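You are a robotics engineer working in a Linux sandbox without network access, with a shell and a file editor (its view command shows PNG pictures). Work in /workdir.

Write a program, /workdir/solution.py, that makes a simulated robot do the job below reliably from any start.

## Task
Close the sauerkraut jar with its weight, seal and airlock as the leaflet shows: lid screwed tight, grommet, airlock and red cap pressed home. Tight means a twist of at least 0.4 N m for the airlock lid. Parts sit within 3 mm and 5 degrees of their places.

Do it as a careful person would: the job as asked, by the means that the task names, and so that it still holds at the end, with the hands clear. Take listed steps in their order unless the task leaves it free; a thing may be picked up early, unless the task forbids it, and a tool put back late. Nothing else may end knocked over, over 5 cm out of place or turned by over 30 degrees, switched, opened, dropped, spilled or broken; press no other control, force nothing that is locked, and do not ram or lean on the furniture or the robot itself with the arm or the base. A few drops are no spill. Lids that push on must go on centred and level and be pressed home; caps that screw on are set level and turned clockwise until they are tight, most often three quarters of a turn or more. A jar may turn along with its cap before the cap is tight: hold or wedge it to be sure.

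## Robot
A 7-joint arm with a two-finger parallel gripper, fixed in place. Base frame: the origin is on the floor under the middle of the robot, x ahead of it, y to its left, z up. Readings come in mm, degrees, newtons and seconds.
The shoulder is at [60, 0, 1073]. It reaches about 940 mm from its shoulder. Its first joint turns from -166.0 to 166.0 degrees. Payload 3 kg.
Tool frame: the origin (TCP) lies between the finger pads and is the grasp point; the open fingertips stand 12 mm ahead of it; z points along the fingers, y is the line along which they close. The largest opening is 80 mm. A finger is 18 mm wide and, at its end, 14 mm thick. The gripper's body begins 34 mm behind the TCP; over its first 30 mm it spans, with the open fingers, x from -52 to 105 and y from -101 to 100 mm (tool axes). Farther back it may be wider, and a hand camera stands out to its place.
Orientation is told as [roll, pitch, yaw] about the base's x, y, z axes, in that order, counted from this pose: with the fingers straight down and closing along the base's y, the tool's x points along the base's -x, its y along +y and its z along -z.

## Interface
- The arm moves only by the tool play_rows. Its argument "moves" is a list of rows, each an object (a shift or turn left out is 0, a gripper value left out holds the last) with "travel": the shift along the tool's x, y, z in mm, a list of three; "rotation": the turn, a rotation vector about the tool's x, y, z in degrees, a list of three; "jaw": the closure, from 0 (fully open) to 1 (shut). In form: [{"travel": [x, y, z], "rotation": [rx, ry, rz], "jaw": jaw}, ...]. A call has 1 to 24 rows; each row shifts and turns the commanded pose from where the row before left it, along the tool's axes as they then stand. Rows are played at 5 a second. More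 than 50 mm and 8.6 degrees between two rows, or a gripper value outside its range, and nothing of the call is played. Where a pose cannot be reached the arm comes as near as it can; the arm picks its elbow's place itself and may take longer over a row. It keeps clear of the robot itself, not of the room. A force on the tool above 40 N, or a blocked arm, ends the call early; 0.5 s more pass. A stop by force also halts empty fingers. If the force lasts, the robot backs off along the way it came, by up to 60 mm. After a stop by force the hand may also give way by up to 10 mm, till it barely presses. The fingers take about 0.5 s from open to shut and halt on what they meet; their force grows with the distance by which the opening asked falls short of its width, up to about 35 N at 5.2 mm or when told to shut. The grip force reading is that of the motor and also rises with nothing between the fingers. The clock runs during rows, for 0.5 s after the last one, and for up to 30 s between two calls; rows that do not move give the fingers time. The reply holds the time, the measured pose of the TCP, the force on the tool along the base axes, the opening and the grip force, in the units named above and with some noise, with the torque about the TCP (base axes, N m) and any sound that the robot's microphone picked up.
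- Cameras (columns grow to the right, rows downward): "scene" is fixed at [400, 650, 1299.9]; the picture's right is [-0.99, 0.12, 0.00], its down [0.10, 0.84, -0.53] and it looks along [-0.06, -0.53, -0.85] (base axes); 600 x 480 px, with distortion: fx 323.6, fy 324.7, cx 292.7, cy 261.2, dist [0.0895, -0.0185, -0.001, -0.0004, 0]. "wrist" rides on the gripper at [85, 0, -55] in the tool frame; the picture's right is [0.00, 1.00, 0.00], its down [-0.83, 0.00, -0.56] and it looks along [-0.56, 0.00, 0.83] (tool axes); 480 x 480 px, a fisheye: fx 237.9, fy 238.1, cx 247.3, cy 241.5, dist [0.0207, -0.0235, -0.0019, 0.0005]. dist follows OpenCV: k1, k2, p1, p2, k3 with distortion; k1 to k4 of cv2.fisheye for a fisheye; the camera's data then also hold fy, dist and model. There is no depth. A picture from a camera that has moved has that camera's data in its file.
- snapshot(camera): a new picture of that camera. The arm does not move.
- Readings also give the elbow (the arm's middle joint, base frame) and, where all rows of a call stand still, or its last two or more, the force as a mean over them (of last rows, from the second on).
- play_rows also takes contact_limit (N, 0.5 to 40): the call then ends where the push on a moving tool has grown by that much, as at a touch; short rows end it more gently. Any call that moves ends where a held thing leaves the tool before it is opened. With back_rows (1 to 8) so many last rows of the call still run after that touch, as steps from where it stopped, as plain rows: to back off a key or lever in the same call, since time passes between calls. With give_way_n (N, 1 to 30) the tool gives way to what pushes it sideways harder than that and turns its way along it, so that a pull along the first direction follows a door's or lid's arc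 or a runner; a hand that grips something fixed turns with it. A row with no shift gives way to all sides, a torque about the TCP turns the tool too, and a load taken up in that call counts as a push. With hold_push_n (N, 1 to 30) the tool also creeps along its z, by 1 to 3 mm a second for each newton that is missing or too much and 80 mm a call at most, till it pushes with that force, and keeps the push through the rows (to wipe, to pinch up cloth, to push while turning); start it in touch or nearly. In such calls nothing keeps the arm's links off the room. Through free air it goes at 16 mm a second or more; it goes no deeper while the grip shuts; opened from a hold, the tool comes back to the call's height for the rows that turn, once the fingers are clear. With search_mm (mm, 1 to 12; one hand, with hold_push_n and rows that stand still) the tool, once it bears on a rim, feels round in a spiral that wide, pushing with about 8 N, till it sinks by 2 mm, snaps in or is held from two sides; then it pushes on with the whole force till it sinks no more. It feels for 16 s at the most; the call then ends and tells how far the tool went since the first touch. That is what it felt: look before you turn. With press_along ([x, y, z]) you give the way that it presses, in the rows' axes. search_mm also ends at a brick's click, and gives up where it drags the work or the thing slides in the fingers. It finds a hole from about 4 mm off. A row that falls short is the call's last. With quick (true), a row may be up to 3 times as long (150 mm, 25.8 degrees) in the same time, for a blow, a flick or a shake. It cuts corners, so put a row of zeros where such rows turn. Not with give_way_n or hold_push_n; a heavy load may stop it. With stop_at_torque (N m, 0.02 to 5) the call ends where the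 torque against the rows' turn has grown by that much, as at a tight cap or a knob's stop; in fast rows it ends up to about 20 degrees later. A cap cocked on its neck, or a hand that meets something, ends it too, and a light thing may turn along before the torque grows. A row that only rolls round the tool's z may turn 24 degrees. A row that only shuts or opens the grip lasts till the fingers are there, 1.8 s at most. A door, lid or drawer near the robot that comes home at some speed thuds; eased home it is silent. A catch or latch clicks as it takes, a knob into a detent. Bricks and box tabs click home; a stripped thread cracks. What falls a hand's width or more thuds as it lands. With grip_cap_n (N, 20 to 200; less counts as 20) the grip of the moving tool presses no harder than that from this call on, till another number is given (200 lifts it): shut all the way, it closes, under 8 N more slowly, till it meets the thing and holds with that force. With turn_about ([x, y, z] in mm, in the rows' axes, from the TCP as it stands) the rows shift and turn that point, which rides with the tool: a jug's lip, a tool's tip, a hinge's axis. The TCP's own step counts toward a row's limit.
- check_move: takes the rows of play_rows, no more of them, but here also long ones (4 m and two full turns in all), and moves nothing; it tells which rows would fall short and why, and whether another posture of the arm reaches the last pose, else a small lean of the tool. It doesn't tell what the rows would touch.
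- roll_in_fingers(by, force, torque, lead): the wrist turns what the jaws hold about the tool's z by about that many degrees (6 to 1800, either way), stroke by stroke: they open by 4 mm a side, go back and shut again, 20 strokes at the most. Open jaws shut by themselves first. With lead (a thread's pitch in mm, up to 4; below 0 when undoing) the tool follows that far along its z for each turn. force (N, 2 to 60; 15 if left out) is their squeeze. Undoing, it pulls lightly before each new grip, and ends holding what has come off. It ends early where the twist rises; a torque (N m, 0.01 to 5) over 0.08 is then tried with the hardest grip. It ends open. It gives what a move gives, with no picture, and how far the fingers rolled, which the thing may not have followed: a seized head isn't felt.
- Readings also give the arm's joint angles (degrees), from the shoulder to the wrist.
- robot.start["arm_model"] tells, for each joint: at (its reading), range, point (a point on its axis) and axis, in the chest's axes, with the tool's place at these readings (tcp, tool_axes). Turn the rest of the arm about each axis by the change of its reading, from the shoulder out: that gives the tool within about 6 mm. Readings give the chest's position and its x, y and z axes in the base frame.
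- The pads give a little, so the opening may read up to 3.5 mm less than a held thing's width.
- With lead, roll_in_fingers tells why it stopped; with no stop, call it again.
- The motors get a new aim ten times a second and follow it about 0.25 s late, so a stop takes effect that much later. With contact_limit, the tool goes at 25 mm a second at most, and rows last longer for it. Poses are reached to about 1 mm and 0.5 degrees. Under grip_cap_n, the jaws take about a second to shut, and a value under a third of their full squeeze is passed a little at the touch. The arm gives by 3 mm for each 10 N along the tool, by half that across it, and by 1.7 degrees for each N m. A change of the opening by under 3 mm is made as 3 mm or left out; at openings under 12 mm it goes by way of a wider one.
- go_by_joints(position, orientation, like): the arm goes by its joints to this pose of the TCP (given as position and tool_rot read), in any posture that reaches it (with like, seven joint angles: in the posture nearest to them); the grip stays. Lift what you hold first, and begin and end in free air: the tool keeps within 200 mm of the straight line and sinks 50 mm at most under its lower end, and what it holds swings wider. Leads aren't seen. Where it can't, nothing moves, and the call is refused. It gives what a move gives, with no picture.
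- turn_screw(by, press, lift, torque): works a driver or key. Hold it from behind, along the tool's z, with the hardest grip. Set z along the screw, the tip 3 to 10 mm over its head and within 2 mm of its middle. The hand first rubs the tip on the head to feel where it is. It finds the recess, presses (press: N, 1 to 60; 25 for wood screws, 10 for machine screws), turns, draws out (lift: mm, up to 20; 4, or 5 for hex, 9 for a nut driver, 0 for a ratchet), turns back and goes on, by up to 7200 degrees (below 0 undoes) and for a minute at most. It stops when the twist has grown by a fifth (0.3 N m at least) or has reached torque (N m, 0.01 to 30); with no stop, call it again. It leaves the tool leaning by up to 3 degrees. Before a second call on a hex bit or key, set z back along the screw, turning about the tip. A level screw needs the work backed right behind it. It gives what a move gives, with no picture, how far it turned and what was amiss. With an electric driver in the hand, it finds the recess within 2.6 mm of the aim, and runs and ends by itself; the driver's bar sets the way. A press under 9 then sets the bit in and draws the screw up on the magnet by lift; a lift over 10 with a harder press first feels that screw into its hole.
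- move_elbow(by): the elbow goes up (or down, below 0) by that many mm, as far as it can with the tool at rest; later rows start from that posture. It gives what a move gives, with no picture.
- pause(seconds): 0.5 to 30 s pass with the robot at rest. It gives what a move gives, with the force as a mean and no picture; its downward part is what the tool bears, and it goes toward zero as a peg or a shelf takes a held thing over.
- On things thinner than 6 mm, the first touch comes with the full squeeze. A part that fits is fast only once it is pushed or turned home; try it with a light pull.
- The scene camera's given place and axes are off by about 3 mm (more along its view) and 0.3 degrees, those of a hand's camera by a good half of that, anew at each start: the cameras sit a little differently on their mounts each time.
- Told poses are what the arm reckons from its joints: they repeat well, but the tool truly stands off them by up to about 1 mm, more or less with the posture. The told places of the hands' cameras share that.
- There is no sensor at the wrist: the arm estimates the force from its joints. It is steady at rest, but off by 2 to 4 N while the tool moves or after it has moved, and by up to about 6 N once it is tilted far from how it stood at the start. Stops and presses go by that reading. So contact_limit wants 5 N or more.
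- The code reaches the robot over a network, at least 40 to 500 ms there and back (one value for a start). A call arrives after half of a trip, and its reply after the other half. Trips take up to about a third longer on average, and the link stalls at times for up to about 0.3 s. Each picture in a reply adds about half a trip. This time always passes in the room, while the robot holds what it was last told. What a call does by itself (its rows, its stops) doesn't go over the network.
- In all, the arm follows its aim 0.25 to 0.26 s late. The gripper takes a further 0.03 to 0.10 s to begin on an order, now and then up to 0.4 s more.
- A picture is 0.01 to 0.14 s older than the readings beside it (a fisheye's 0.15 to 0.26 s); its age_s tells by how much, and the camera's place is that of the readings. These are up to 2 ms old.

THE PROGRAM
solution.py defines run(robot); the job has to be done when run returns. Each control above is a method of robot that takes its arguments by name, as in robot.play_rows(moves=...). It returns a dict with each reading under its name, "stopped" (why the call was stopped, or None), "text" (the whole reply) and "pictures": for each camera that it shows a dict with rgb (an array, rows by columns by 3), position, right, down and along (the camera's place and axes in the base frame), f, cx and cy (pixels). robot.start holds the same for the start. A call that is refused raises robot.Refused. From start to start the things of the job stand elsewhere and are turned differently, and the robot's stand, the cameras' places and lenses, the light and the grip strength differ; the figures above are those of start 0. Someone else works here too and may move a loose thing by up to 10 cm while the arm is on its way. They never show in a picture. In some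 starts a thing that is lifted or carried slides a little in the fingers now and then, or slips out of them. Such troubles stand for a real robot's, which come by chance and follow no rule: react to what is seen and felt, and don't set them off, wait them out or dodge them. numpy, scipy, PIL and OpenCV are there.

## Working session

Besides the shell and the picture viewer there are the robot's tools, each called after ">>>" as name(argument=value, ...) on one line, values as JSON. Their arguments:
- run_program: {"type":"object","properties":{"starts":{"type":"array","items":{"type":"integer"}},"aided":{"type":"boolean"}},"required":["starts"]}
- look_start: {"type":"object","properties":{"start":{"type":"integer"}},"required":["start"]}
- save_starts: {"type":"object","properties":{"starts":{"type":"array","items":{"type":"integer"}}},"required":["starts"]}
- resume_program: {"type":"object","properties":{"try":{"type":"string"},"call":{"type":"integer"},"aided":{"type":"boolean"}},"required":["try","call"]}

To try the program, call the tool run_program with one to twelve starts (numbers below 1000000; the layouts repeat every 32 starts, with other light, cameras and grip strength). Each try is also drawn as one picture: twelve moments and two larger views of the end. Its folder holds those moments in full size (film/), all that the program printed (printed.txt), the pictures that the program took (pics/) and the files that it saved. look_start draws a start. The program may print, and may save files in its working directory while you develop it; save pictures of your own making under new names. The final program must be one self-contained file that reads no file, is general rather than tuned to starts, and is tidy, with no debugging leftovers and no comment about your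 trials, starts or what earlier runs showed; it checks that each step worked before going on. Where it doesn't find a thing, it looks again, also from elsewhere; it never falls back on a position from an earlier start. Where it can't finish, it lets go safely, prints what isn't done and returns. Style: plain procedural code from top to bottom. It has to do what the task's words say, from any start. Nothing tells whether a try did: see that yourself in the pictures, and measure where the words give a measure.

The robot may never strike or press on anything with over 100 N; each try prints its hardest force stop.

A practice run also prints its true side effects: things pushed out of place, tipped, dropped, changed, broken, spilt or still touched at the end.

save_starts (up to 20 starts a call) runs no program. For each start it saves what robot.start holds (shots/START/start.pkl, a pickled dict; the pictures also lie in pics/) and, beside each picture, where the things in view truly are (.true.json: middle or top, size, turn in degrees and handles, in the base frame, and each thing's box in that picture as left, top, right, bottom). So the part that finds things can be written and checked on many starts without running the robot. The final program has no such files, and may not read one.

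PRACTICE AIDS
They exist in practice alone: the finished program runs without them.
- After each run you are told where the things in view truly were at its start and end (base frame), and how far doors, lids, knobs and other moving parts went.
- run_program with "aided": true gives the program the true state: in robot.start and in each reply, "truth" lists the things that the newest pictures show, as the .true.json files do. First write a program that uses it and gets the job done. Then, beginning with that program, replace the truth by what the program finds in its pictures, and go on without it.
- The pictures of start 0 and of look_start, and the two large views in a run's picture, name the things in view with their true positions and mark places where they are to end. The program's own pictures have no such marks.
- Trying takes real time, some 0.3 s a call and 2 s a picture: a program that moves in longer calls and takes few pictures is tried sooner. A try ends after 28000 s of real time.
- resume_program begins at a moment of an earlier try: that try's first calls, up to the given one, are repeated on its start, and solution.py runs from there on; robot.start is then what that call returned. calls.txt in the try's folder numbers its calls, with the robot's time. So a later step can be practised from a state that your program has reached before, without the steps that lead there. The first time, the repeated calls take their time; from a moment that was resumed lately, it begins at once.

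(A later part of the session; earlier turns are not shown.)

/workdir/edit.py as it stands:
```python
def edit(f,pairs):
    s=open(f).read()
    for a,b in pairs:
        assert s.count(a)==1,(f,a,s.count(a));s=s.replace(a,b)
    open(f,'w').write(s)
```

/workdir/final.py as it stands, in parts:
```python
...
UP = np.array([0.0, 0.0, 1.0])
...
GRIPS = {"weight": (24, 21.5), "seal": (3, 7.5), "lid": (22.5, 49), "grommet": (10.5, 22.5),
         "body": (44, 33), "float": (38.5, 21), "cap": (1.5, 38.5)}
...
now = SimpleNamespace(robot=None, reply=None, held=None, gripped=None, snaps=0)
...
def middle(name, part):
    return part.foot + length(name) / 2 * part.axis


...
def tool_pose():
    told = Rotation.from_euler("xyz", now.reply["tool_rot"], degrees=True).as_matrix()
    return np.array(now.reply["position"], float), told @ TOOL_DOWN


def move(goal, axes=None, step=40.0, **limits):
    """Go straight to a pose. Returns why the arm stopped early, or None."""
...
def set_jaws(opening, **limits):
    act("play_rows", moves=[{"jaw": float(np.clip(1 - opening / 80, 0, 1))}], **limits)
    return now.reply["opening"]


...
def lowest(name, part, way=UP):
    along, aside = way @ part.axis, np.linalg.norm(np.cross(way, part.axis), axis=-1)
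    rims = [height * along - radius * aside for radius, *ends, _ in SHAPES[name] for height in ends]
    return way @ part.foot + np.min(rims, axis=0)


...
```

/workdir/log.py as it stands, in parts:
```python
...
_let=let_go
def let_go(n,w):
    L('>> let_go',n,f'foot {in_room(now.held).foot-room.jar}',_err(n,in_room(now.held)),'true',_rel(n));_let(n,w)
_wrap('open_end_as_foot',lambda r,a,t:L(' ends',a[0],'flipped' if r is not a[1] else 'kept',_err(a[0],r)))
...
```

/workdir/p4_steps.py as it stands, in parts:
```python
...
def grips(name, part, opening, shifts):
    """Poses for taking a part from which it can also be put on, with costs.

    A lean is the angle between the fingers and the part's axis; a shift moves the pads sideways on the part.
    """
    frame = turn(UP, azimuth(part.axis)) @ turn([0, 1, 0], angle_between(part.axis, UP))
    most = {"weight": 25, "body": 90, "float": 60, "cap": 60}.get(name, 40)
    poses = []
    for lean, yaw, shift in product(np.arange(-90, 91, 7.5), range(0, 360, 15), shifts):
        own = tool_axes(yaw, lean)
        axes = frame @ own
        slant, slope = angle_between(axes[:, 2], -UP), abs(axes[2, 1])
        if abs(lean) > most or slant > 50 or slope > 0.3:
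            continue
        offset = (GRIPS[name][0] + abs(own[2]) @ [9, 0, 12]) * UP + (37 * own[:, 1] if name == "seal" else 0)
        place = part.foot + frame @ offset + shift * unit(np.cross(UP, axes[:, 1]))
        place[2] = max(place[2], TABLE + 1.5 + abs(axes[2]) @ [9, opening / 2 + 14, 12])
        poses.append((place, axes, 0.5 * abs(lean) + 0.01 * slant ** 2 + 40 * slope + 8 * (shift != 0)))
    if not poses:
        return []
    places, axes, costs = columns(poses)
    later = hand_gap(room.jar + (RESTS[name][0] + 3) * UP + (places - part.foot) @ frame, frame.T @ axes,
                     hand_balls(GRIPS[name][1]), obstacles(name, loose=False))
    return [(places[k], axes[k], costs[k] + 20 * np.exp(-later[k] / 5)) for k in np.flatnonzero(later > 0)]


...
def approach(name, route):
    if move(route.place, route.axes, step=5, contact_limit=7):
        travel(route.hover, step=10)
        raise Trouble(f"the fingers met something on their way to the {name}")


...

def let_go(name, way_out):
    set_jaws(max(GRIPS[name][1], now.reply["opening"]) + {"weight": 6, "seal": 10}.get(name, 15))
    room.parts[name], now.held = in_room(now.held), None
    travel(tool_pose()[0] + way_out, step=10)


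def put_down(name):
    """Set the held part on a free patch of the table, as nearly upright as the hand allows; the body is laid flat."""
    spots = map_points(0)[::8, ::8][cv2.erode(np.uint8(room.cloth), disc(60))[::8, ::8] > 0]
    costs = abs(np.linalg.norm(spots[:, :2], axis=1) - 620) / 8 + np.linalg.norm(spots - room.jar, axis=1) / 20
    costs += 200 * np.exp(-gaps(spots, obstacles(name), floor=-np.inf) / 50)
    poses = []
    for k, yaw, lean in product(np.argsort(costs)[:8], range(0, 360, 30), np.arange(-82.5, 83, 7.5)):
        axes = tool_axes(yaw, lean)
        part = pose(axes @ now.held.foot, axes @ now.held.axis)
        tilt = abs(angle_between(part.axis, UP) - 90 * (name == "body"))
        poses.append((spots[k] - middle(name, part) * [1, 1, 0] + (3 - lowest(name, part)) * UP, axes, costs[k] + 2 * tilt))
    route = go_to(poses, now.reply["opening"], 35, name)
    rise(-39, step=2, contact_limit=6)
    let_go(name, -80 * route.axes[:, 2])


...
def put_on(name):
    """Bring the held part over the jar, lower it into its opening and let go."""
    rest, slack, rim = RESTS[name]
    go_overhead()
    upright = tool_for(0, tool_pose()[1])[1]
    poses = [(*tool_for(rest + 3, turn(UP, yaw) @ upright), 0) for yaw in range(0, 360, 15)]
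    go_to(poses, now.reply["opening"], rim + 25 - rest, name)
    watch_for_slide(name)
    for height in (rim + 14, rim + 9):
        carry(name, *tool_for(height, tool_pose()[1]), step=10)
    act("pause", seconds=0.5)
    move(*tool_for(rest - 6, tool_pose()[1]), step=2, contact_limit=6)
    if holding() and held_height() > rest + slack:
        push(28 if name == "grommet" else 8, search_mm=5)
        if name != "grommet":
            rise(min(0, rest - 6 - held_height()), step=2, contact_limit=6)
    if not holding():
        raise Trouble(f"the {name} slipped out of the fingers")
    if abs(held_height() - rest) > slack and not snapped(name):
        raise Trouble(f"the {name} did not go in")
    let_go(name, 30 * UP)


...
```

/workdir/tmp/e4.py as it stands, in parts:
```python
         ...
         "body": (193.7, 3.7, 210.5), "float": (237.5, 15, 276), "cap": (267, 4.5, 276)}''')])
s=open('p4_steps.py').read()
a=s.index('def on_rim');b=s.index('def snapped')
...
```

>>> run_program(starts=[161,164,169,171,172,178,180,183,173,181], aided=true)

```text
start 161: the program ran to its end; ended at 928 s after 520 calls; force stops 0; side effects: none; picture: runs/039_start161/film.png
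truly, at the start (base frame, mm): glass pickling weight middle [825.0, 250.0, 758.0], turned 95.0 degrees; jar seal middle [581.0, 276.0, 746.0], turned -163.0 degrees; airlock float middle [668.0, 277.0, 765.0], turned -47.0 degrees; airlock lid middle [773.0, -181.0, 758.0], turned -28.0 degrees; rubber grommet middle [811.0, 101.0, 749.0], turned -80.0 degrees; airlock body middle [872.0, 2.0, 757.0], turned -74.0 degrees; airlock cap middle [662.0, 135.0, 746.0], turned -172.0 degrees; sauerkraut jar middle [695.0, 0.0, 832.0], turned -90.0 degrees
truly, at the end (base frame, mm): glass pickling weight middle [696.0, 0.0, 884.0], turned 74.0 degrees; airlock float middle [668.0, 277.0, 765.0], turned -47.0 degrees; airlock lid middle [695.0, 0.0, 921.0], turned 154.0 degrees; rubber grommet middle [872.0, 438.0, 751.0], turned -55.0 degrees; airlock body middle [872.0, 2.0, 757.0], turned -74.0 degrees; airlock cap middle [662.0, 135.0, 746.0], turned -172.0 degrees; airlock leaflet middle [1048.0, 219.0, 873.0], turned -88.0 degrees
Trouble with the weight: there is no clear way
Trouble with the weight: the weight has moved
Trouble with the seal: there is no clear way
Trouble with the grommet: forced drop
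Trouble with the grommet: there is no clear way
Trouble with the grommet: there is no clear way
Trouble with the grommet: there is no clear way
Trouble with the grommet: there is no clear way
Trouble with the grommet: there is no clear way
Trouble with the grommet: there is no clear way
Trouble with the grommet: there is no clear way
Trouble with the grommet: there is no clear way
Trouble with the grommet: there is no clear way
Trouble with the grommet: there is no clear way
Trouble with the grommet: there is no clear way
Not done: grommet, body, float, cap

start 164: the program ran to its end; ended at 1109 s after 631 calls; force stops 0; side effects: none; picture: runs/039_start164/film.png
truly, at the start (base frame, mm): glass pickling weight middle [791.0, 272.0, 758.0], turned 126.0 degrees; jar seal middle [576.0, 377.0, 746.0], turned -45.0 degrees; airlock float middle [821.0, 143.0, 765.0], turned -149.0 degrees; airlock lid middle [546.0, -247.0, 758.0], turned 34.0 degrees; rubber grommet middle [708.0, 67.0, 749.0], turned 125.0 degrees; airlock body middle [696.0, -389.0, 757.0], turned 164.0 degrees; airlock cap middle [719.0, -105.0, 746.0], turned -48.0 degrees
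truly, at the end (base frame, mm): glass pickling weight middle [596.0, -1.0, 884.0], turned 91.0 degrees; airlock lid middle [595.0, 0.0, 921.0], turned -128.0 degrees; airlock body middle [595.0, 0.0, 974.0], turned 60.0 degrees; airlock cap middle [595.0, 0.0, 1013.0], turned -47.0 degrees; sauerkraut jar middle [595.0, 0.0, 832.0], turned -95.0 degrees
Trouble with the weight: there is no clear way
Trouble with the seal: there is no clear way
Trouble with the grommet: forced drop
Trouble with the float: forced drop
Trouble with the cap: there is no clear way
The jar is closed

start 169: the program ran to its end; ended at 1459 s after 813 calls; force stops 0; side effects: none; picture: runs/039_start169/film.png
truly, at the start (base frame, mm): glass pickling weight middle [637.0, 149.0, 758.0], turned 85.0 degrees; jar seal middle [749.0, 252.0, 746.0], turned -46.0 degrees; airlock float middle [759.0, 42.0, 765.0], turned 7.0 degrees; airlock lid middle [596.0, -163.0, 758.0], turned -128.0 degrees; rubber grommet middle [780.0, -129.0, 749.0], turned -19.0 degrees; airlock body middle [723.0, -234.0, 757.0], turned 34.0 degrees; airlock cap middle [448.0, 323.0, 746.0], turned 40.0 degrees; sauerkraut jar middle [645.0, 0.0, 832.0], turned -90.0 degrees
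truly, at the end (base frame, mm): glass pickling weight middle [646.0, 0.0, 884.0], turned 66.0 degrees; airlock lid middle [645.0, 0.0, 921.0], turned 54.0 degrees; rubber grommet middle [645.0, 0.0, 940.0], turned -3.0 degrees; airlock body middle [645.0, 0.0, 974.0], turned -12.0 degrees; airlock cap middle [645.0, 0.0, 1013.0], turned 14.0 degrees; sauerkraut jar middle [645.0, 0.0, 832.0], turned -94.0 degrees
Trouble with the seal: there is no clear way
Trouble with the grommet: forced drop
Trouble with the body: forced drop
Trouble with the body: stopped in row 6: the held thing left the tool; the commanded pose is now the measured 
Trouble with the float: forced drop
Trouble with the cap: there is no clear way
The jar is closed

start 171: the program ran to its end; ended at 1125 s after 684 calls; force stops 0; side effects: none; picture: runs/039_start171/film.png
truly, at the start (base frame, mm): glass pickling weight middle [471.0, 450.0, 758.0], turned 31.0 degrees; jar seal middle [737.0, 443.0, 746.0], turned 40.0 degrees; airlock float middle [631.0, 510.0, 765.0], turned -11.0 degrees; airlock lid middle [632.0, 36.0, 758.0], turned 179.0 degrees; rubber grommet middle [819.0, 49.0, 749.0], turned 68.0 degrees; airlock body middle [654.0, 157.0, 757.0], turned 41.0 degrees; airlock cap middle [564.0, 448.0, 746.0], turned -150.0 degrees; sauerkraut jar middle [595.0, 300.0, 832.0], turned -90.0 degrees
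truly, at the end (base frame, mm): glass pickling weight middle [595.0, 300.0, 884.0], turned 11.0 degrees; airlock lid middle [595.0, 300.0, 921.0], turned 17.0 degrees; rubber grommet middle [595.0, 300.0, 940.0], turned 84.0 degrees; airlock body middle [595.0, 300.0, 974.0], turned 161.0 degrees; airlock cap middle [595.0, 300.0, 1013.0], turned -134.0 degrees; sauerkraut jar middle [595.0, 300.0, 832.0], turned -95.0 degrees
Trouble with the seal: there is no clear way
Trouble with the seal: stopped in row 3: the held thing left the tool; the commanded pose is now the measured 
Trouble with the grommet: forced drop
Trouble with the float: forced drop
Trouble with the cap: there is no clear way
The jar is closed

start 172: the program ran to its end; ended at 1136 s after 670 calls; force stops 0; side effects: none; picture: runs/039_start172/film.png
truly, at the start (base frame, mm): glass pickling weight middle [596.0, 369.0, 758.0], turned -170.0 degrees; jar seal middle [791.0, 367.0, 746.0], turned -167.0 degrees; airlock float middle [716.0, 108.0, 765.0], turned 86.0 degrees; airlock lid middle [651.0, -135.0, 758.0], turned 143.0 degrees; rubber grommet middle [810.0, 195.0, 749.0], turned -168.0 degrees; airlock body middle [672.0, 249.0, 757.0], turned 153.0 degrees; airlock cap middle [783.0, 86.0, 746.0], turned 80.0 degrees; sauerkraut jar middle [595.0, 50.0, 832.0], turned -90.0 degrees
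truly, at the end (base frame, mm): glass pickling weight middle [596.0, 50.0, 884.0], turned 169.0 degrees; airlock lid middle [595.0, 50.0, 921.0], turned -24.0 degrees; rubber grommet middle [595.0, 50.0, 941.0], turned -180.0 degrees; airlock body middle [595.0, 50.0, 974.0], turned -54.0 degrees; airlock cap middle [595.0, 50.0, 1013.0], turned 65.0 degrees; sauerkraut jar middle [595.0, 50.0, 832.0], turned -95.0 degrees
Trouble with the weight: there is no clear way
Trouble with the seal: there is no clear way
Trouble with the grommet: forced drop
Trouble with the body: forced drop
Trouble with the float: forced drop
Trouble with the cap: there is no clear way
The jar is closed

start 178: the program ran to its end; ended at 1170 s after 673 calls; force stops 0; side effects: none; picture: runs/039_start178/film.png
truly, at the start (base frame, mm): glass pickling weight middle [441.0, 93.0, 758.0], turned 73.0 degrees; jar seal middle [762.0, 302.0, 746.0], turned 95.0 degrees; airlock float middle [570.0, 226.0, 765.0], turned -22.0 degrees; airlock lid middle [816.0, 30.0, 758.0], turned 171.0 degrees; rubber grommet middle [770.0, 172.0, 749.0], turned -23.0 degrees; airlock body middle [689.0, -230.0, 757.0], turned -138.0 degrees; airlock cap middle [799.0, 205.0, 746.0], turned 90.0 degrees; sauerkraut jar middle [645.0, 0.0, 832.0], turned -90.0 degrees
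truly, at the end (base frame, mm): glass pickling weight middle [646.0, 0.0, 884.0], turned 83.0 degrees; airlock lid middle [645.0, 0.0, 921.0], turned -36.0 degrees; rubber grommet middle [645.0, 0.0, 941.0], turned -22.0 degrees; airlock body middle [645.0, 0.0, 974.0], turned -125.0 degrees; airlock cap middle [645.0, 0.0, 1013.0], turned 60.0 degrees; sauerkraut jar middle [645.0, 0.0, 832.0], turned -95.0 degrees
Trouble with the weight: there is no clear way
Trouble with the seal: there is no clear way
Trouble with the grommet: forced drop
Trouble with the body: forced drop
Trouble with the float: forced drop
Trouble with the cap: there is no clear way
The jar is closed

start 180: the program ran to its end; ended at 1281 s after 691 calls; force stops 0; side effects: none; picture: runs/039_start180/film.png
truly, at the start (base frame, mm): glass pickling weight middle [588.0, 478.0, 758.0], turned -117.0 degrees; jar seal middle [649.0, 355.0, 746.0], turned 44.0 degrees; airlock float middle [492.0, 372.0, 765.0], turned 58.0 degrees; airlock lid middle [591.0, -43.0, 758.0], turned 130.0 degrees; rubber grommet middle [739.0, 77.0, 749.0], turned -50.0 degrees; airlock body middle [784.0, 243.0, 757.0], turned 41.0 degrees; airlock cap middle [804.0, 335.0, 746.0], turned 67.0 degrees; sauerkraut jar middle [595.0, 150.0, 832.0], turned -90.0 degrees; drying block middle [795.0, -10.0, 752.0], turned -90.0 degrees
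truly, at the end (base frame, mm): glass pickling weight middle [595.0, 151.0, 884.0], turned -151.0 degrees; airlock float middle [492.0, 372.0, 765.0], turned 58.0 degrees; airlock lid middle [595.0, 150.0, 921.0], turned -42.0 degrees; rubber grommet middle [599.0, -178.0, 751.0], turned 121.0 degrees; airlock body middle [784.0, 243.0, 757.0], turned 41.0 degrees; airlock cap middle [804.0, 335.0, 746.0], turned 67.0 degrees
Trouble with the weight: there is no clear way
Trouble with the seal: there is no clear way
Trouble with the seal: the seal has moved
Trouble with the grommet: forced drop
Trouble with the grommet: the fingers met something on their way to the grommet
Trouble with the grommet: the fingers met something on their way to the grommet
Not done: grommet, body, float, cap

start 183: the program ran to its end; ended at 1070 s after 607 calls; force stops 0; side effects: none; picture: runs/039_start183/film.png
truly, at the start (base frame, mm): glass pickling weight middle [589.0, 603.0, 758.0], turned 117.0 degrees; jar seal middle [293.0, 605.0, 746.0], turned 87.0 degrees; airlock float middle [390.0, 669.0, 765.0], turned 10.0 degrees; airlock lid middle [638.0, 272.0, 758.0], turned 57.0 degrees; rubber grommet middle [643.0, 548.0, 749.0], turned -152.0 degrees; airlock body middle [632.0, 451.0, 757.0], turned -60.0 degrees; airlock cap middle [232.0, 396.0, 746.0], turned 6.0 degrees; sauerkraut jar middle [491.0, 421.0, 832.0], turned -45.0 degrees
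truly, at the end (base frame, mm): glass pickling weight middle [492.0, 420.0, 884.0], turned 115.0 degrees; airlock lid middle [492.0, 421.0, 921.0], turned -116.0 degrees; rubber grommet middle [492.0, 421.0, 941.0], turned -152.0 degrees; airlock body middle [492.0, 421.0, 974.0], turned -57.0 degrees; airlock cap middle [492.0, 421.0, 1013.0], turned -24.0 degrees; sauerkraut jar middle [492.0, 421.0, 832.0], turned -47.0 degrees
Trouble with the seal: there is no clear way
Trouble with the grommet: forced drop
Trouble with the float: forced drop
Trouble with the cap: there is no clear way
The jar is closed

start 173: the program ran to its end; ended at 1251 s after 742 calls; force stops 0; side effects: none; picture: runs/039_start173/film.png
truly, at the start (base frame, mm): glass pickling weight middle [592.0, 240.0, 758.0], turned 88.0 degrees; jar seal middle [768.0, 60.0, 746.0], turned 131.0 degrees; airlock float middle [390.0, 134.0, 765.0], turned 67.0 degrees; airlock lid middle [665.0, -94.0, 758.0], turned 83.0 degrees; rubber grommet middle [768.0, 191.0, 749.0], turned -164.0 degrees; airlock body middle [698.0, -221.0, 757.0], turned -26.0 degrees; airlock cap middle [684.0, 283.0, 746.0], turned -114.0 degrees; sauerkraut jar middle [595.0, 50.0, 832.0], turned -90.0 degrees
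truly, at the end (base frame, mm): glass pickling weight middle [595.0, 50.0, 884.0], turned 68.0 degrees; airlock lid middle [595.0, 50.0, 921.0], turned -107.0 degrees; rubber grommet middle [595.0, 50.0, 941.0], turned -155.0 degrees; airlock body middle [595.0, 50.0, 974.0], turned -100.0 degrees; airlock cap middle [595.0, 50.0, 1013.0], turned -127.0 degrees; sauerkraut jar middle [595.0, 50.0, 832.0], turned -95.0 degrees
Trouble with the seal: there is no clear way
Trouble with the grommet: forced drop
Trouble with the body: forced drop
Trouble with the float: forced drop
Trouble with the cap: stopped in row 1: the held thing left the tool; the commanded pose is now the measured o
The jar is closed

start 181: the program ran to its end; ended at 1080 s after 624 calls; force stops 0; side effects: none; picture: runs/039_start181/film.png
truly, at the start (base frame, mm): glass pickling weight middle [449.0, 325.0, 758.0], turned 180.0 degrees; jar seal middle [624.0, 446.0, 746.0], turned 25.0 degrees; airlock float middle [708.0, 198.0, 765.0], turned -23.0 degrees; airlock lid middle [594.0, -12.0, 758.0], turned -123.0 degrees; rubber grommet middle [852.0, 45.0, 749.0], turned 10.0 degrees; airlock body middle [786.0, 241.0, 757.0], turned -131.0 degrees; airlock cap middle [744.0, 327.0, 746.0], turned -101.0 degrees
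truly, at the end (base frame, mm): glass pickling weight middle [597.0, 202.0, 884.0], turned 161.0 degrees; airlock lid middle [595.0, 200.0, 921.0], turned 75.0 degrees; rubber grommet middle [595.0, 200.0, 941.0], turned 178.0 degrees; airlock body middle [595.0, 200.0, 974.0], turned 110.0 degrees; airlock cap middle [595.0, 200.0, 1013.0], turned -71.0 degrees; sauerkraut jar middle [595.0, 200.0, 832.0], turned -94.0 degrees
Trouble with the seal: there is no clear way
Trouble with the grommet: forced drop
Trouble with the float: forced drop
Trouble with the cap: there is no clear way
The jar is closed
```

```bash
cd /workdir; grep -h END runs/039_*/log.txt | cut -d' ' -f4- | tr -s ' ' | cut -d' ' -f5- | cut -c1-200; awk '/DROPPED grommet/,0' runs/039_start180/log.txt | grep -v " plan" | cut -c1-150 | head -70;  awk '/DROPPED grommet/,0' runs/039_start161/log.txt | cut -c1-150 | head -16; grep -B6 -A4 "left the tool; the commanded pose is now" runs/039_start171/log.txt runs/039_start173/log.txt | cut -d/ -f3- | cut -c1-170
```

```text
snaps 0 weight[ 1 0 884]0 seal[ 0 0 912]0 float[-27 277 765]0 lid[ 0 0 921]0 grommet[177 438 751]90 body[177 2 757]90 cap[-33 135 746]0
snaps 3 weight[ 1 -1 884]0 seal[ 1 0 912]0 float[ 1 1 983]0 lid[ 0 0 921]0 grommet[ 0 0 941]0 body[ 0 0 974]0 cap[ 0 0 1013]0
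snaps 3 weight[ 1 0 884]0 seal[ 0 1 912]0 float[ 1 0 983]0 lid[ 0 0 921]0 grommet[ 0 0 940]0 body[ 0 0 974]0 cap[ 0 0 1013]0
snaps 3 weight[ 0 0 884]0 seal[ -1 0 912]0 float[ 0 0 983]0 lid[ 0 0 921]0 grommet[ 0 0 940]0 body[ 0 0 974]0 cap[ 0 0 1013]0
snaps 3 weight[ 1 0 884]0 seal[ -1 0 912]0 float[ -2 -1 983]0 lid[ 0 0 921]0 grommet[ 0 0 941]0 body[ 0 0 974]0 cap[ 0 0 1013]0
snaps 3 weight[ 0 0 884]0 seal[ 0 0 912]0 float[ 0 0 983]0 lid[ 0 0 921]0 grommet[ 0 0 941]0 body[ 0 0 974]0 cap[ 0 0 1013]0
snaps 3 weight[ 1 0 884]0 seal[ 0 0 912]0 float[ -1 0 983]0 lid[ 0 0 921]0 grommet[ 0 0 941]0 body[ 0 0 974]0 cap[ 0 0 1013]0
snaps 0 weight[ 0 1 884]0 seal[ 0 -1 912]0 float[-103 222 765]0 lid[ 0 0 921]0 grommet[ 4 -328 751]90 body[189 93 757]90 cap[209 185 746]0
snaps 3 weight[ 2 2 884]0 seal[ 1 1 912]0 float[ 0 -1 983]0 lid[ 0 0 921]0 grommet[ 0 0 941]0 body[ 0 0 974]0 cap[ 0 0 1013]0
snaps 3 weight[ 0 -1 884]0 seal[ 0 1 912]0 float[ 0 1 983]0 lid[ 0 0 921]0 grommet[ 0 0 941]0 body[ 0 0 974]0 cap[ 0 0 1013]0
[356 622s] DROPPED grommet
[356 622s] PRINT Trouble with the grommet: forced drop
[356 622s] >> back_off grommet
[368 642s]  found v51 grommet 0.82 [693. 55. 751.] err [ 0.2 -1.1 0.3] tilt 90.0/90
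[370 646s] >> pick grommet
[375 655s]  fit pick grommet v52 score 0.88 moved [-0.7 0.4 -0.1] 1.3deg err [-0.3 -0.8 0.3] tilt 90.0/90
[376 658s]  . [690.6 50.9 757. ] F [-0.3 0.  0.7] Tz -0.16 40.7 [ 98 -94 751] 90  STOP row 9: the force on the tool changed by as much as was aske
[377 660s] PRINT Trouble with the grommet: the fingers met something on their way to the grommet
[377 660s] >> back_off grommet
[390 682s]  found v54 grommet 0.77 [693. 55. 751.] err [-0.1 -0.9 0.2] tilt 90.0/90
[392 686s] >> pick grommet
[398 701s]  fit pick grommet v55 score 0.94 moved [ 0.2 0.7 -0. ] 0.4deg err [ 0. -0.2 0.1] tilt 90.0/90
[399 704s]  . [691.  51.2 759.5] F [0.7 1. 0.3] Tz -0.1 40.7 [ 98 -94 751] 90  STOP row 9: the force on the tool changed by as much as was aske
[400 705s] PRINT Trouble with the grommet: the fingers met something on their way to the grommet
[400 705s] >> back_off grommet
[413 727s]  found v57 grommet 0.76 [693. 55. 751.] err [-0.2 -0.8 -0. ] tilt 90.0/90
[415 732s] >> pick grommet
[420 742s]  fit pick grommet v58 score 0.84 moved [-0.3 0.5 -0. ] 1.0deg err [-0.4 -0.4 -0.1] tilt 90.0/90
[422 746s]  shut 14.4 36.2
[424 747s]  fit see_held grommet v59 score 0.37 moved [-0.  0.2 -0.4] 0.1deg err [-2.3 -0.7 -1.5] tilt 89.6/90
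[425 749s] >> put_down grommet
[430 764s] >> let_go grommet foot [ -2.1 -331.9  2.2] err [-2.  0.4 -0.1] tilt 23.6/41 true [ -2 -336 751]
[445 789s]  found v61 grommet 0.79 [ 584. -189. 751.] err [ 0.2 -0.1 -0. ] tilt 90.0/90
[447 794s] >> pick grommet
[452 805s]  fit pick grommet v62 score 0.97 moved [ 0.7 0.4 -0. ] 0.2deg err [ 0.8 0.4 -0.1] tilt 90.0/90
[454 808s]  shut 14.0 36.0
[456 809s]  fit see_held grommet v63 score 0.34 moved [ 0.5 0. -0.4] 0.4deg err [ 0.7 0.2 -0.3] tilt 89.6/90
[457 812s] >> put_down grommet
[462 827s] >> let_go grommet foot [ -9.2 -332.3  2.1] err [-0.1 -0.3 -0.4] tilt 25.5/26 true [ -7 -336 751]
[477 854s]  found v65 grommet 0.81 [ 592. -198. 751.] err [ 0.1 -0.5 0.3] tilt 90.0/90
[479 858s] >> pick grommet
[484 868s]  fit pick grommet v66 score 0.83 moved [ 0.3 -0.2 -0. ] 0.2deg err [ 0.4 -0.8 0.2] tilt 90.0/90
[486 872s]  shut 13.7 36.8
[488 873s]  fit see_held grommet v67 score 0.33 moved [ 0.1 -0.3 0.2] 0.1deg err [-0.3 -0.6 0.5] tilt 89.9/90
[489 875s] >> put_down grommet
[494 891s] >> let_go grommet foot [ -6.7 -338.   2.4] err [ 0.4 0.2 -0. ] tilt 26.2/26 true [ -5 -335 751]
[509 918s]  found v69 grommet 0.77 [ 596. -175. 751.] err [-0.2 -0.1 0.2] tilt 90.0/90
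[511 922s] >> pick grommet
[516 934s]  fit pick grommet v70 score 0.84 moved [-0. -0. -0.] 0.2deg err [-0.2 -0.1 0.2] tilt 90.0/90
[518 938s]  shut 13.7 36.3
[520 939s]  fit see_held grommet v71 score 0.29 moved [0.3 0.5 0.8] 0.3deg err [ 0.8 -0.3 0.9] tilt 90.3/90
[521 941s] >> put_down grommet
[526 955s] >> let_go grommet foot [ -5.2 -340.1  2.5] err [-0.2 0.1 -0.2] tilt 29.0/29 true [ -5 -336 751]
[541 981s]  found v73 grommet 0.76 [ 589. -175. 751.] err [-0.6 0.3 -0. ] tilt 90.0/90
[543 986s] >> pick grommet
[548 996s]  fit pick grommet v74 score 0.87 moved [ 0.9 -0.4 -0. ] 0.5deg err [ 0.3 -0.1 -0.1] tilt 90.0/90
[550 1000s]  shut 13.7 36.2
[552 1001s]  fit see_held grommet v75 score 0.00 moved [0. 0. 0.] 0.0deg err [-0.1 -0.7 -0. ] tilt 90.0/90
[553 1003s] >> put_down grommet
[559 1021s] >> let_go grommet foot [ -7. -339.7  2.2] err [ 0.1 0.6 -0.3] tilt 26.6/27 true [ -5 -337 751]
[574 1048s]  found v77 grommet 0.76 [ 596. -177. 751.] err [-0.5 -0.8 0.4] tilt 90.0/90
[576 1052s] >> pick grommet
[581 1062s]  fit pick grommet v78 score 0.84 moved [ 0.2 0.2 -0. ] 0.1deg err [-0.3 -0.5 0.4] tilt 90.0/90
[583 1065s]  shut 13.7 36.5
[585 1066s]  fit see_held grommet v79 score 0.37 moved [0.2 0.4 0.5] 0.1deg err [-0.4 -0.3 0.9] tilt 90.1/90
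[586 1068s] >> put_down grommet
[591 1083s] >> let_go grommet foot [ -6.7 -338.1  2.6] err [-0.6 0.2 -0.1] tilt 29.8/30 true [ -6 -334 751]
[606 1110s]  found v81 grommet 0.82 [ 588. -173. 751.] err [-0.8 -0.5 -0.5] tilt 90.0/90
[608 1115s] >> pick grommet
[613 1126s]  fit pick grommet v82 score 0.82 moved [-0.2 -0.2 -0. ] 0.1deg err [-1.1 -0.7 -0.5] tilt 90.0/90
[615 1130s]  shut 13.7 35.8
[617 1132s]  fit see_held grommet v83 score 0.47 moved [-0.  0.4 0.4] 0.1deg err [ 0.3 -0.1 -0. ] tilt 89.9/90
[618 1134s] >> put_down grommet
[623 1148s] >> let_go grommet foot [ -10.5 -337.9  2.9] err [0.8 0.1 0. ] tilt 31.0/31 true [ -7 -336 751]
[638 1174s]  found v85 grommet 0.79 [ 597. -181. 751.] err [-0.5 -0.1 0.1] tilt 90.0/90
[640 1178s] >> pick grommet
[645 1190s]  fit pick grommet v86 score 0.85 moved [-0.1 0.1 -0. ] 0.1deg err [-0.6 -0.  0.1] tilt 90.0/90
[647 1194s]  shut 13.7 35.3
[649 1195s]  fit see_held grommet v87 score 0.28 moved [0.4 0.2 0.5] 0.1deg err [ 0.5 -0.2 0.6] tilt 90.1/90
[650 1197s] >> put_down grommet
[347 584s] DROPPED grommet
[347 584s] PRINT Trouble with the grommet: forced drop
[347 584s] >> back_off grommet
[349 586s]  plan 1.3s n=182 cost 21 gap 29 slant 0 joints False [ 16. 39. -11. 86.  8. 56. -87.]
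[355 593s]  plan 1.4s n=189 cost 31 gap 43 slant 30 joints False [ 46. 46. -34. 99. -10. 36. 89.]
[359 602s]  found v51 grommet 0.02 [656. 79. 751.] err [-216. -358.7  -0.2] tilt 58.0/90
[361 608s]  plan 0.3s n=21 cost 9 gap 158 slant 0 joints True [ -17.  31. -32.  75.  16.  78. -158.]
[365 616s]  plan 0.2s n=36 cost 1 gap 223 slant 0 joints False [  1.  29. -20.  76.  10.  77. -155.]
[369 620s]  plan 0.3s n=33 cost 1 gap 190 slant 0 joints False [ 20.  28.  -8.  76.  4.  77. -152.]
[373 625s]  plan 0.3s n=33 cost 1 gap 207 slant 0 joints False [ 39.  28.  1.  76.  -0.  77. -150.]
[377 630s]  found v55 grommet 0.62 [873. 436. 752.] err [ 0.9 -2.1 0.9] tilt 90.0/90
[378 634s]  plan 1.2s n=32 cost 26 gap 79 slant 30 joints False [ 39. 68. -18. 56. 29. 29. -16.]
[384 646s]  plan 1.4s n=40 cost 52 gap 88 slant 30 joints False [ 46. 77. -33. 44. 19. 40. 32.]
[388 652s]  found v57 grommet 0.91 [872. 437. 751.] err [ 0.1 -1.  0.1] tilt 90.0/90
[390 658s]  plan 0.0s n=0
[390 658s]  plan 0.0s n=0
log.txt-[137 235s] >> pick seal
log.txt-[142 242s]  fit pick seal v24 score 0.80 moved [-0.6 0.6 0.2] 0.0deg err [-1.  0.4 1. ] tilt 0.0/0
log.txt-[144 246s]  shut 7.6 29.3
log.txt-[145 248s] >> put_on seal
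log.txt-[147 251s]  plan 0.6s n=82 cost 9 gap 12 slant 0 joints False [ 37. 26. -6. 105.  4. 49. 58.]
log.txt-[148 253s]  . [ 454.  456.1 1100.7] F [ 2.2 -0.3 0.9] Tz 0.07 0.0 [-116 -37 746] 180 HEARD thud STOP row 3: the held thing left the tool; the commanded pose is 
log.txt:[148 253s] PRINT Trouble with the seal: stopped in row 3: the held thing left the tool; the commanded pose is now the measured one
log.txt-[148 253s] >> back_off seal
log.txt-[150 255s]  plan 1.4s n=219 cost 14 gap 75 slant 0 joints False [ 46. 23.  2. 123. -1. 35. 48.]
log.txt-[156 264s]  plan 1.5s n=205 cost 25 gap 27 slant 0 joints False [ 41.  23.  6. 123.  -4.  35. -100.]
log.txt-[160 273s]  found v26 seal 0.81 [478. 262. 747.] err [-0.8 -0.9 1.2] tilt 180.0/180
--
log.txt-[660 1126s]  plan 1.9s n=196 cost 10 gap 12 slant 0 joints False [19. 50. 6. 92. -8. 38. 29.]
log.txt-[660 1126s] >> pick cap
log.txt-[666 1137s]  fit pick cap v87 score 0.86 moved [ 0.3 0.2 -0.1] 0.0deg err [ 0.3 0.6 -0.5] tilt 0.0/0
log.txt-[668 1141s]  shut 38.5 30.5
log.txt-[670 1142s]  fit see_held cap v88 score 0.92 moved [ 0.4 -0.  0.4] 2.5deg err [ 0.7 0.2 -1. ] tilt 2.5/0
log.txt-[672 1145s]  . [684.4 283.7 803.4] F [ 1.4 -0.4 -1.5] Tz -0.01 0.0 [ 87 228 746] 0  STOP row 1: the held thing left the tool; the commanded pose is 
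log.txt:[672 1145s] PRINT Trouble with the cap: stopped in row 1: the held thing left the tool; the commanded pose is now the measured one
log.txt-[672 1145s] >> back_off cap
log.txt-[676 1150s]  plan 1.4s n=198 cost 14 gap 99 slant 0 joints False [19. 39. 7. 95. -6. 47. 28.]
log.txt-[682 1159s]  plan 1.3s n=183 cost 25 gap 93 slant 0 joints False [  5.  41.  23.  94. -20.  49. -114.]
log.txt-[686 1168s]  found v90 cap 0.82 [682. 279. 746.] err [ 0.2 1.2 -0.2] tilt 0.0/0
```

```bash
cd /workdir && awk '/found v26 seal/,/>> assemble lid/' runs/039_start171/log.txt | cut -c1-150; for d in runs/039_*; do echo ${d: -3} $(awk '/DROPPED float/,/>> assemble cap/' $d/log.txt | grep -E "found|ends|let_go|put_down|shove|PRINT T|top" | sed -E 's/\[[0-9]+ [0-9]+s\]//; s/err \[[^]]*\]//; s/fit see_on_jar float.s top v[0-9]+//; s/foot \[[^]]*\]//; s/PRINT Trouble with the float: forced drop//' | tr '\n' '|' | cut -c1-330); done;  for d in runs/039_*; do echo ${d: -3} $(awk '/DROPPED grommet/,/>> assemble body/' $d/log.txt | grep -E "found|let_go|put_down|shove|PRINT T" | sed -E 's/\[[0-9]+ [0-9]+s\]//; s/err \[[^]]*\]//; s/foot \[[^]]*\]//; s/PRINT Trouble with the grommet: forced drop//' | tr '\n' '|' | cut -c1-250); done
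```

```text
[160 273s]  found v26 seal 0.81 [478. 262. 747.] err [-0.8 -0.9 1.2] tilt 180.0/180
[163 281s]  plan 1.4s n=222 cost 20 gap 32 slant 15 joints False [ 32. 11.  3. 143. -37. 24. -81.]
[169 290s]  plan 1.4s n=194 cost 30 gap 57 slant 15 joints False [ 8. 11. 21. 147. -50. 14. 76.]
[173 299s]  found v28 seal 0.90 [479. 262. 747.] err [ 0.1 -0.6 1.4] tilt 180.0/180
[175 305s]  plan 0.0s n=0
[175 305s]  plan 0.0s n=0
[175 305s]  plan 3.2s n=248 cost 90 gap 17 slant 19 joints False [ 31. 31.  6. 145.  4. -15. -10.]
[175 305s] >> pick seal
[180 315s]  fit pick seal v29 score 0.83 moved [-0.6 -0.1 0. ] 0.0deg err [-0.4 -0.6 1.4] tilt 180.0/180
[182 319s]  shut 3.7 29.3
[183 320s] >> put_down seal
[185 324s]  plan 1.6s n=77 cost 220 gap 13 slant 68 joints False [ 35. 36. 10. 126. 125. 51. 13.]
[188 337s] >> let_go seal foot [-227.5 178.  43.3] err [-1.6 1.2 1.9] tilt 93.9/94 true [-226 183 781]
[193 344s]  plan 1.2s n=138 cost 16 gap 179 slant 0 joints False [ 37. 20. 21. 122. -11. 40. 65.]
[194 349s]  . [ 367.  484.1 1100.5] F [ 1.1 -0.7 1.1] Tz -0.14 79.6 [-258 329 746] 0 HEARD thud 
[199 355s]  plan 1.4s n=210 cost 24 gap 133 slant 0 joints False [ 33. 21. 25. 122. -14. 40. -83.]
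[203 363s]  found v31 seal 0.83 [337. 629. 747.] err [ 0.1 -0.  0.8] tilt 0.0/0
[206 368s]  plan 1.4s n=227 cost 15 gap 146 slant 0 joints False [ 46. 42. 24. 94. -21. 49. -71.]
[212 376s]  plan 1.5s n=207 cost 25 gap 146 slant 0 joints False [60. 39. 8. 94. -7. 47. 70.]
[216 385s]  found v33 seal 0.83 [336. 629. 747.] err [-0.6 -0.4 0.9] tilt 0.0/0
[218 389s]  plan 1.8s n=195 cost 4 gap 23 slant 0 joints False [62. 56. 6. 80. -8. 44. 72.]
[218 389s] >> pick seal
[223 396s]  fit pick seal v34 score 0.86 moved [-0.5 0.3 0.3] 0.0deg err [-1.1 -0.1 1.2] tilt 0.0/0
[225 400s]  shut 7.6 28.5
[226 402s] >> put_on seal
[228 405s]  plan 0.6s n=87 cost 5 gap 20 slant 0 joints False [ 36. 26. -5. 105.  3. 50. 59.]
[232 411s]  fit see_held seal v35 score 0.91 moved [ 1.5 -0.  0.5] 3.2deg err [-0.5 -0.7 0.6] tilt 3.1/3
[232 411s]  held seal slide [-1.4 0.3 -0.2] 3.2deg 7.6 err [-0.5 -0.7 0.6] tilt 3.1/3
[236 416s]  . [613.6 331.7 928.3] F [ 0.7 -0.5 0.8] Tz 0.02 7.6 [ 1  0 921] 0  STOP row 8: the force on the tool changed by as much as was aske
[236 416s] >> let_go seal foot [ 0.4 -0. 174.9] err [-0.6 -0.4 0.4] tilt 0.1/0 true [ 1  0 921]
[240 421s]  plan 1.4s n=222 cost 14 gap 136 slant 0 joints False [ 36. 14. -7. 108.  2. 58. 58.]
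[245 427s]  plan 1.6s n=222 cost 24 gap 136 slant 0 joints False [ 26. 14.  4. 108. -1. 58. -90.]
[249 435s]  fit see_on_jar seal v37 score 0.93 moved [-0.9 0.2 0.6] 0.4deg err [ 0. -0.2 1.1] tilt 0.4/0
[249 435s]  fit see_on_jar seal v37 score 0.93 moved [ 0. -0. 0.] 0.0deg err [ 0.1 -0.2 1.1] tilt 0.4/0
[249 435s]  fit see_on_jar seal v37 score 0.92 moved [-0.9 0.2 0.6] 0.0deg err [ 0.1 -0.1 1.1] tilt 0.0/0
[249 435s] >> assemble lid
161
164 | found v64 float 0.76 [735. 53. 751.] tilt 90.0/89| found v66 float 0.80 [735. 53. 751.] tilt 90.0/89| ends float flipped tilt 90.0/89| >> let_go float tilt 0.1/1 true [ 1 1 1002]| score 0.85 moved [0.2 0.9 0.2] 0.0deg | score 0.85 moved [-0. 0. 0.] 0.0deg |
169 | found v76 float 0.79 [767. 76. 751.] tilt 90.0/89| found v78 float 0.92 [766. 76. 751.] tilt 90.0/89| ends float flipped tilt 90.0/89| >> put_down float| >> let_go float tilt 71.3/68 true [ -87 -282 759]| found v84 float 0.84 [ 555. -289. 751.] tilt 90.0/89| ends float kept tilt 90.0/89| >> let_go float tilt 0.3
171 | found v72 float 0.70 [601. 434. 765.] tilt 0.0/0| ends float kept tilt 0.0/0| >> let_go float tilt 0.2/0 true [ 1 0 1003]| score 0.89 moved [ 0.7 -0.5 0.1] 0.0deg | score 0.89 moved [-0. 0. 0.] 0.0deg |
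172 | found v71 float 0.74 [684. 92. 765.] tilt 0.0/0| ends float kept tilt 0.0/0| >> let_go float tilt 0.3/1 true [ -1 -1 1002]| score 0.70 moved [-1.2 0. -0.8] 0.0deg | score 0.70 moved [-0. 0. -0.] 0.0deg |
173 | found v79 float 0.89 [451. 110. 766.] tilt 0.0/0| ends float kept tilt 0.0/0| >> let_go float tilt 0.0/0 true [ 0 0 1003]| score 0.89 moved [-0.2 -0.1 -0.2] 0.0deg | score 0.88 moved [-0. 0. 0.] 0.0deg |
178 | found v71 float 0.94 [588. 172. 765.] tilt 0.0/0| ends float kept tilt 0.0/0| >> let_go float tilt 0.2/0 true [ 0 0 1002]| score 0.89 moved [-0.4 -0.7 0.3] 0.0deg | score 0.89 moved [ 0. -0. 0.] 0.0deg |
180
181 | found v60 float 0.76 [688. 188. 766.] tilt 0.0/0| ends float kept tilt 0.0/0| >> let_go float tilt 0.1/0 true [ 2 0 1002]| score 0.79 moved [ 1.7 -0. -0.3] 0.0deg | score 0.79 moved [ 0. -0. 0.1] 0.0deg | score 0.89 moved [-0. -0.9 -0.2] 0.0deg | score 0.89 moved [ 0. -0. 0.] 0.0deg |
183 | found v62 float 0.86 [384. 650. 765.] tilt 0.0/0| ends float kept tilt 0.0/0| >> let_go float tilt 0.3/0 true [ 0 1 1004]| score 0.92 moved [ 0.4 0.6 -0.4] 0.0deg | score 0.91 moved [ 0. 0. -0.] 0.0deg |
161 | found v51 grommet 0.02 [656. 79. 751.] tilt 58.0/90| found v55 grommet 0.62 [873. 436. 752.] tilt 90.0/90| found v57 grommet 0.91 [872. 437. 751.] tilt 90.0/90| >> shove grommet| PRINT Trouble with the grommet: there is no clear way| found
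164 | found v46 grommet 0.88 [695. 59. 749.] tilt 0.0/0| >> let_go grommet tilt 0.2/0 true [ 0 0 941]|
169 | found v42 grommet 0.99 [ 741. -112. 749.] tilt 0.0/0| >> let_go grommet tilt 0.3/1 true [ 0 0 942]|
171 | found v52 grommet 0.82 [748. 97. 749.] tilt 0.0/0| >> let_go grommet tilt 0.1/0 true [ 0 0 942]|
172 | found v46 grommet 0.92 [743. 169. 749.] tilt 0.0/0| >> let_go grommet tilt 0.0/0 true [ 0 0 942]|
173 | found v42 grommet 0.84 [854. 160. 751.] tilt 90.0/90| found v44 grommet 0.79 [855. 160. 752.] tilt 90.0/90| >> put_down grommet| >> let_go grommet tilt 84.6/81 true [-132 372 752]| found v48 grommet 0.83 [464. 424. 751.] tilt 90.0/90| >> p
178 | found v46 grommet 0.97 [745. 140. 749.] tilt 0.0/0| >> let_go grommet tilt 0.3/0 true [ 0 0 942]|
180 | found v51 grommet 0.82 [693. 55. 751.] tilt 90.0/90| PRINT Trouble with the grommet: the fingers met something on their way to the grommet| found v54 grommet 0.77 [693. 55. 751.] tilt 90.0/90| PRINT Trouble with the grommet: the fingers met so
181 | found v42 grommet 0.83 [781. 38. 774.] tilt 58.0/57| >> let_go grommet tilt 0.6/0 true [ 0 0 941]|
183 | found v42 grommet 0.97 [577. 493. 749.] tilt 0.0/0| >> let_go grommet tilt 0.0/0 true [ 1 0 942]|
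```

```bash
cd /workdir && cat ex0.py; cat > tmp/e5.py <<'EOF'
import sys; sys.path.insert(0,'/workdir')
from edit import edit
edit('p4_steps.py',[
('''{"weight": 25, "body": 90, "float": 60, "cap": 60}.get(name, 40)''','''{"weight": 25, "seal": 40, "lid": 40, "body": 90}.get(name, 60)'''),
('''    if move(route.place, route.axes, step=5, contact_limit=7):
''','''    move(route.place, route.axes, step=5, contact_limit=7)
    if np.linalg.norm(tool_pose()[0] - route.place) > 4:
'''),
('''def let_go(name, way_out):
    set_jaws(max(GRIPS[name][1], now.reply["opening"]) + {"weight": 6, "seal": 10}.get(name, 15))
''','''def let_go(name, opening, way_out):
    set_jaws(opening)
'''),
('''    let_go(name, 30 * UP)''','''    let_go(name, GRIPS[name][1] + {"weight": 6, "seal": 10}.get(name, 15), 30 * UP)'''),
('''    for k, yaw, lean in product(np.argsort(costs)[:8], range(0, 360, 30), np.arange(-82.5, 83, 7.5)):
''','''    for yaw, lean in product(range(0, 360, 30), np.arange(-90, 91, 7.5)):
'''),
('''        poses.append((spots[k] - middle(name, part) * [1, 1, 0] + (3 - lowest(name, part)) * UP, axes, costs[k] + 2 * tilt))
''','''        place = -middle(name, part) * [1, 1, 0] - lowest(name, part) * UP
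        poses += [(spots[k] + place + drop * UP, axes, costs[k] + 2 * tilt + drop)
                  for k in np.argsort(costs)[:8] for drop in (3, 12, 22, 22 if name == "seal" else 45)]
'''),
('''    let_go(name, -80 * route.axes[:, 2])''','''    let_go(name, 75, route.axes[:, 2] * [-90, -90, 0])'''),
])
edit('log.py',[("def let_go(n,w):","def let_go(n,*w):"),("_let(n,w)","_let(n,*w)")])
EOF
python tmp/e5.py; for d in runs/037_*; do echo $d $(grep -E "DROP" $d/log.txt | sed -E 's/lean.*flew//' | tr '\n' ' ' | cut -c1-700); done
```

```text
# ======== experiment helpers
np.set_printoptions(precision=1,suppress=True,linewidth=220)
_T={};_act=act;WATCH=['cap']
def act(call,**a):
    r=_act(call,**a)
    for t in r.get('truth',[]):_T[t['name'].split()[-1]]=t
    line=' '.join(map(str,[f"{r['clock']:.0f}",np.array(r['position'])-O,'F',np.array(r['ft_force']),*[f"{(np.array(_T[w]['centre'])-O).astype(int)}{_T[w]['tilt']}" for w in WATCH if w in _T],r.get('heard') or '',(r['stopped'] or '')[16:50]]))
    open('ex.txt','a').write(' '.join(line.split())+'\n')
    return r
def begin(robot):
    now.robot,now.reply=robot,robot.start;learn_arm(robot.start) if 'arm_model' in robot.start else None
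    act('pause',seconds=0.5)
def still(n,**k):return act('play_rows',moves=[{}]*n,**k)

O=np.array([595,150,900])
def note(*a):open('ex.txt','a').write('# '+' '.join(map(str,a))+'\n')
runs/037_start161 [89 136s] DROP float 1 [669.0, 270.0, 765.0] 0 -17.0 [135 210s] DROP cap 146 [687.0, 245.0, 747.0] 180 100.0 [179 283s] DROP seal 34 [603.0, 191.0, 746.0] 0 -179.0 [225 356s] DROP lid 106 [813.0, -173.0, 758.0] 180 10.0 [271 430s] DROP grommet 96 [849.0, 72.0, 751.0] 90 165.0 [317 503s] DROP float 2 [675.0, 202.0, 765.0] 0 11.0 [387 616s] DROP weight 5 [729.0, 106.0, 763.0] 9 128.0
runs/037_start164 [88 144s] DROP float 93 [622.0, 129.0, 751.0] 90 -63.0 [153 263s] DROP seal 38 [568.0, 272.0, 746.0] 0 -76.0 [199 340s] DROP lid 1 [550.0, -229.0, 758.0] 0 94.0 [245 424s] DROP grommet 141 [792.0, 61.0, 750.0] 57 18.0 [339 596s] DROP lid 373 [942.0, -154.0, 758.0] 0 -122.0 [408 721s] DROP weight 82 [765.0, 211.0, 758.0] 0 141.0
runs/037_start169 [89 164s] DROP float 194 [783.0, 206.0, 751.0] 90 -60.0 [161 295s] DROP seal 38 [703.0, 157.0, 755.0] 14 -76.0 [207 386s] DROP lid 206 [798.0, -203.0, 770.0] 142 -82.0 [254 472s] DROP cap 18 [530.0, 206.0, 746.0] 0 33.0 [298 556s] DROP seal 238 [670.0, 327.0, 746.0] 0 31.0 [344 636s] DROP weight 56 [637.0, 135.0, 761.0] 140 -147.0
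runs/037_start171 [89 146s] DROP float 118 [503.0, 390.0, 751.0] 89 150.0 [167 276s] DROP seal 39 [667.0, 350.0, 1095.0] 63 -40.0 [211 350s] DROP lid 142 [632.0, 36.0, 758.0] 0 179.0 [257 426s] DROP grommet 166 [819.0, 49.0, 749.0] 0 68.0
runs/037_start172 [89 151s] DROP float 44 [702.0, 116.0, 751.0] 89 92.0 [136 231s] DROP cap 3 [687.0, 70.0, 746.0] 0 56.0 [215 363s] DROP lid 36 [680.0, -108.0, 758.0] 0 28.0 [261 437s] DROP grommet 187 [850.0, 76.0, 751.0] 90 -149.0 [309 524s] DROP cap 225 [857.0, 208.0, 747.0] 180 -75.0 [355 599s] DROP lid 94 [697.0, -101.0, 758.0] 180 39.0 [483 792s] DROP weight 1 [596.0, 189.0, 758.0] 0 -135.0
runs/037_start178 [89 161s] DROP float 220 [801.0, 230.0, 751.0] 90 -80.0 [192 348s] DROP lid 128 [891.0, 16.0, 758.0] 180 -28.0 [249 454s] DROP seal 78 [707.0, 177.0, 778.0] 68 23.0 [295 537s] DROP weight 59 [441.0, 93.0, 758.0] 0 73.0
runs/037_start180 [115 195s] DROP cap 46 [657.0, 261.0, 746.0] 0 37.0 [159 270s] DROP seal 130 [570.0, 393.0, 746.0] 0 68.0 [205 343s] DROP lid 3 [593.0, -24.0, 758.0] 0 131.0 [251 420s] DROP grommet 131 [608.0, 93.0, 789.0] 180 -17.0 [297 494s] DROP float 1 [493.0, 364.0, 765.0] 0 76.0 [344 576s] DROP cap 117 [708.0, 345.0, 747.0] 180 -113.0 [423 720s] DROP seal 53 [570.0, 393.0, 746.0] 0 68.0
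runs/037_start183 [88 154s] DROP float 1 [429.0, 559.0, 765.0] 0 55.0 [135 237s] DROP cap 9 [280.0, 396.0, 746.0] 0 37.0 [202 356s] DROP lid 2 [599.0, 308.0, 758.0] 0 131.0 [248 436s] DROP grommet 123 [689.0, 545.0, 750.0] 57 176.0 [294 516s] DROP float 230 [241.0, 604.0, 751.0] 89 -89.0 [341 602s] DROP cap 296 [538.0, 649.0, 747.0] 180 -168.0 [387 682s] DROP lid 1 [591.0, 315.0, 758.0] 0 10.0 [444 791s] DROP seal 37 [404.0, 526.0, 746.0] 0 68.0 [490 874s] DROP weight 41 [559.0, 493.0, 761.0] 140 -145.0
```

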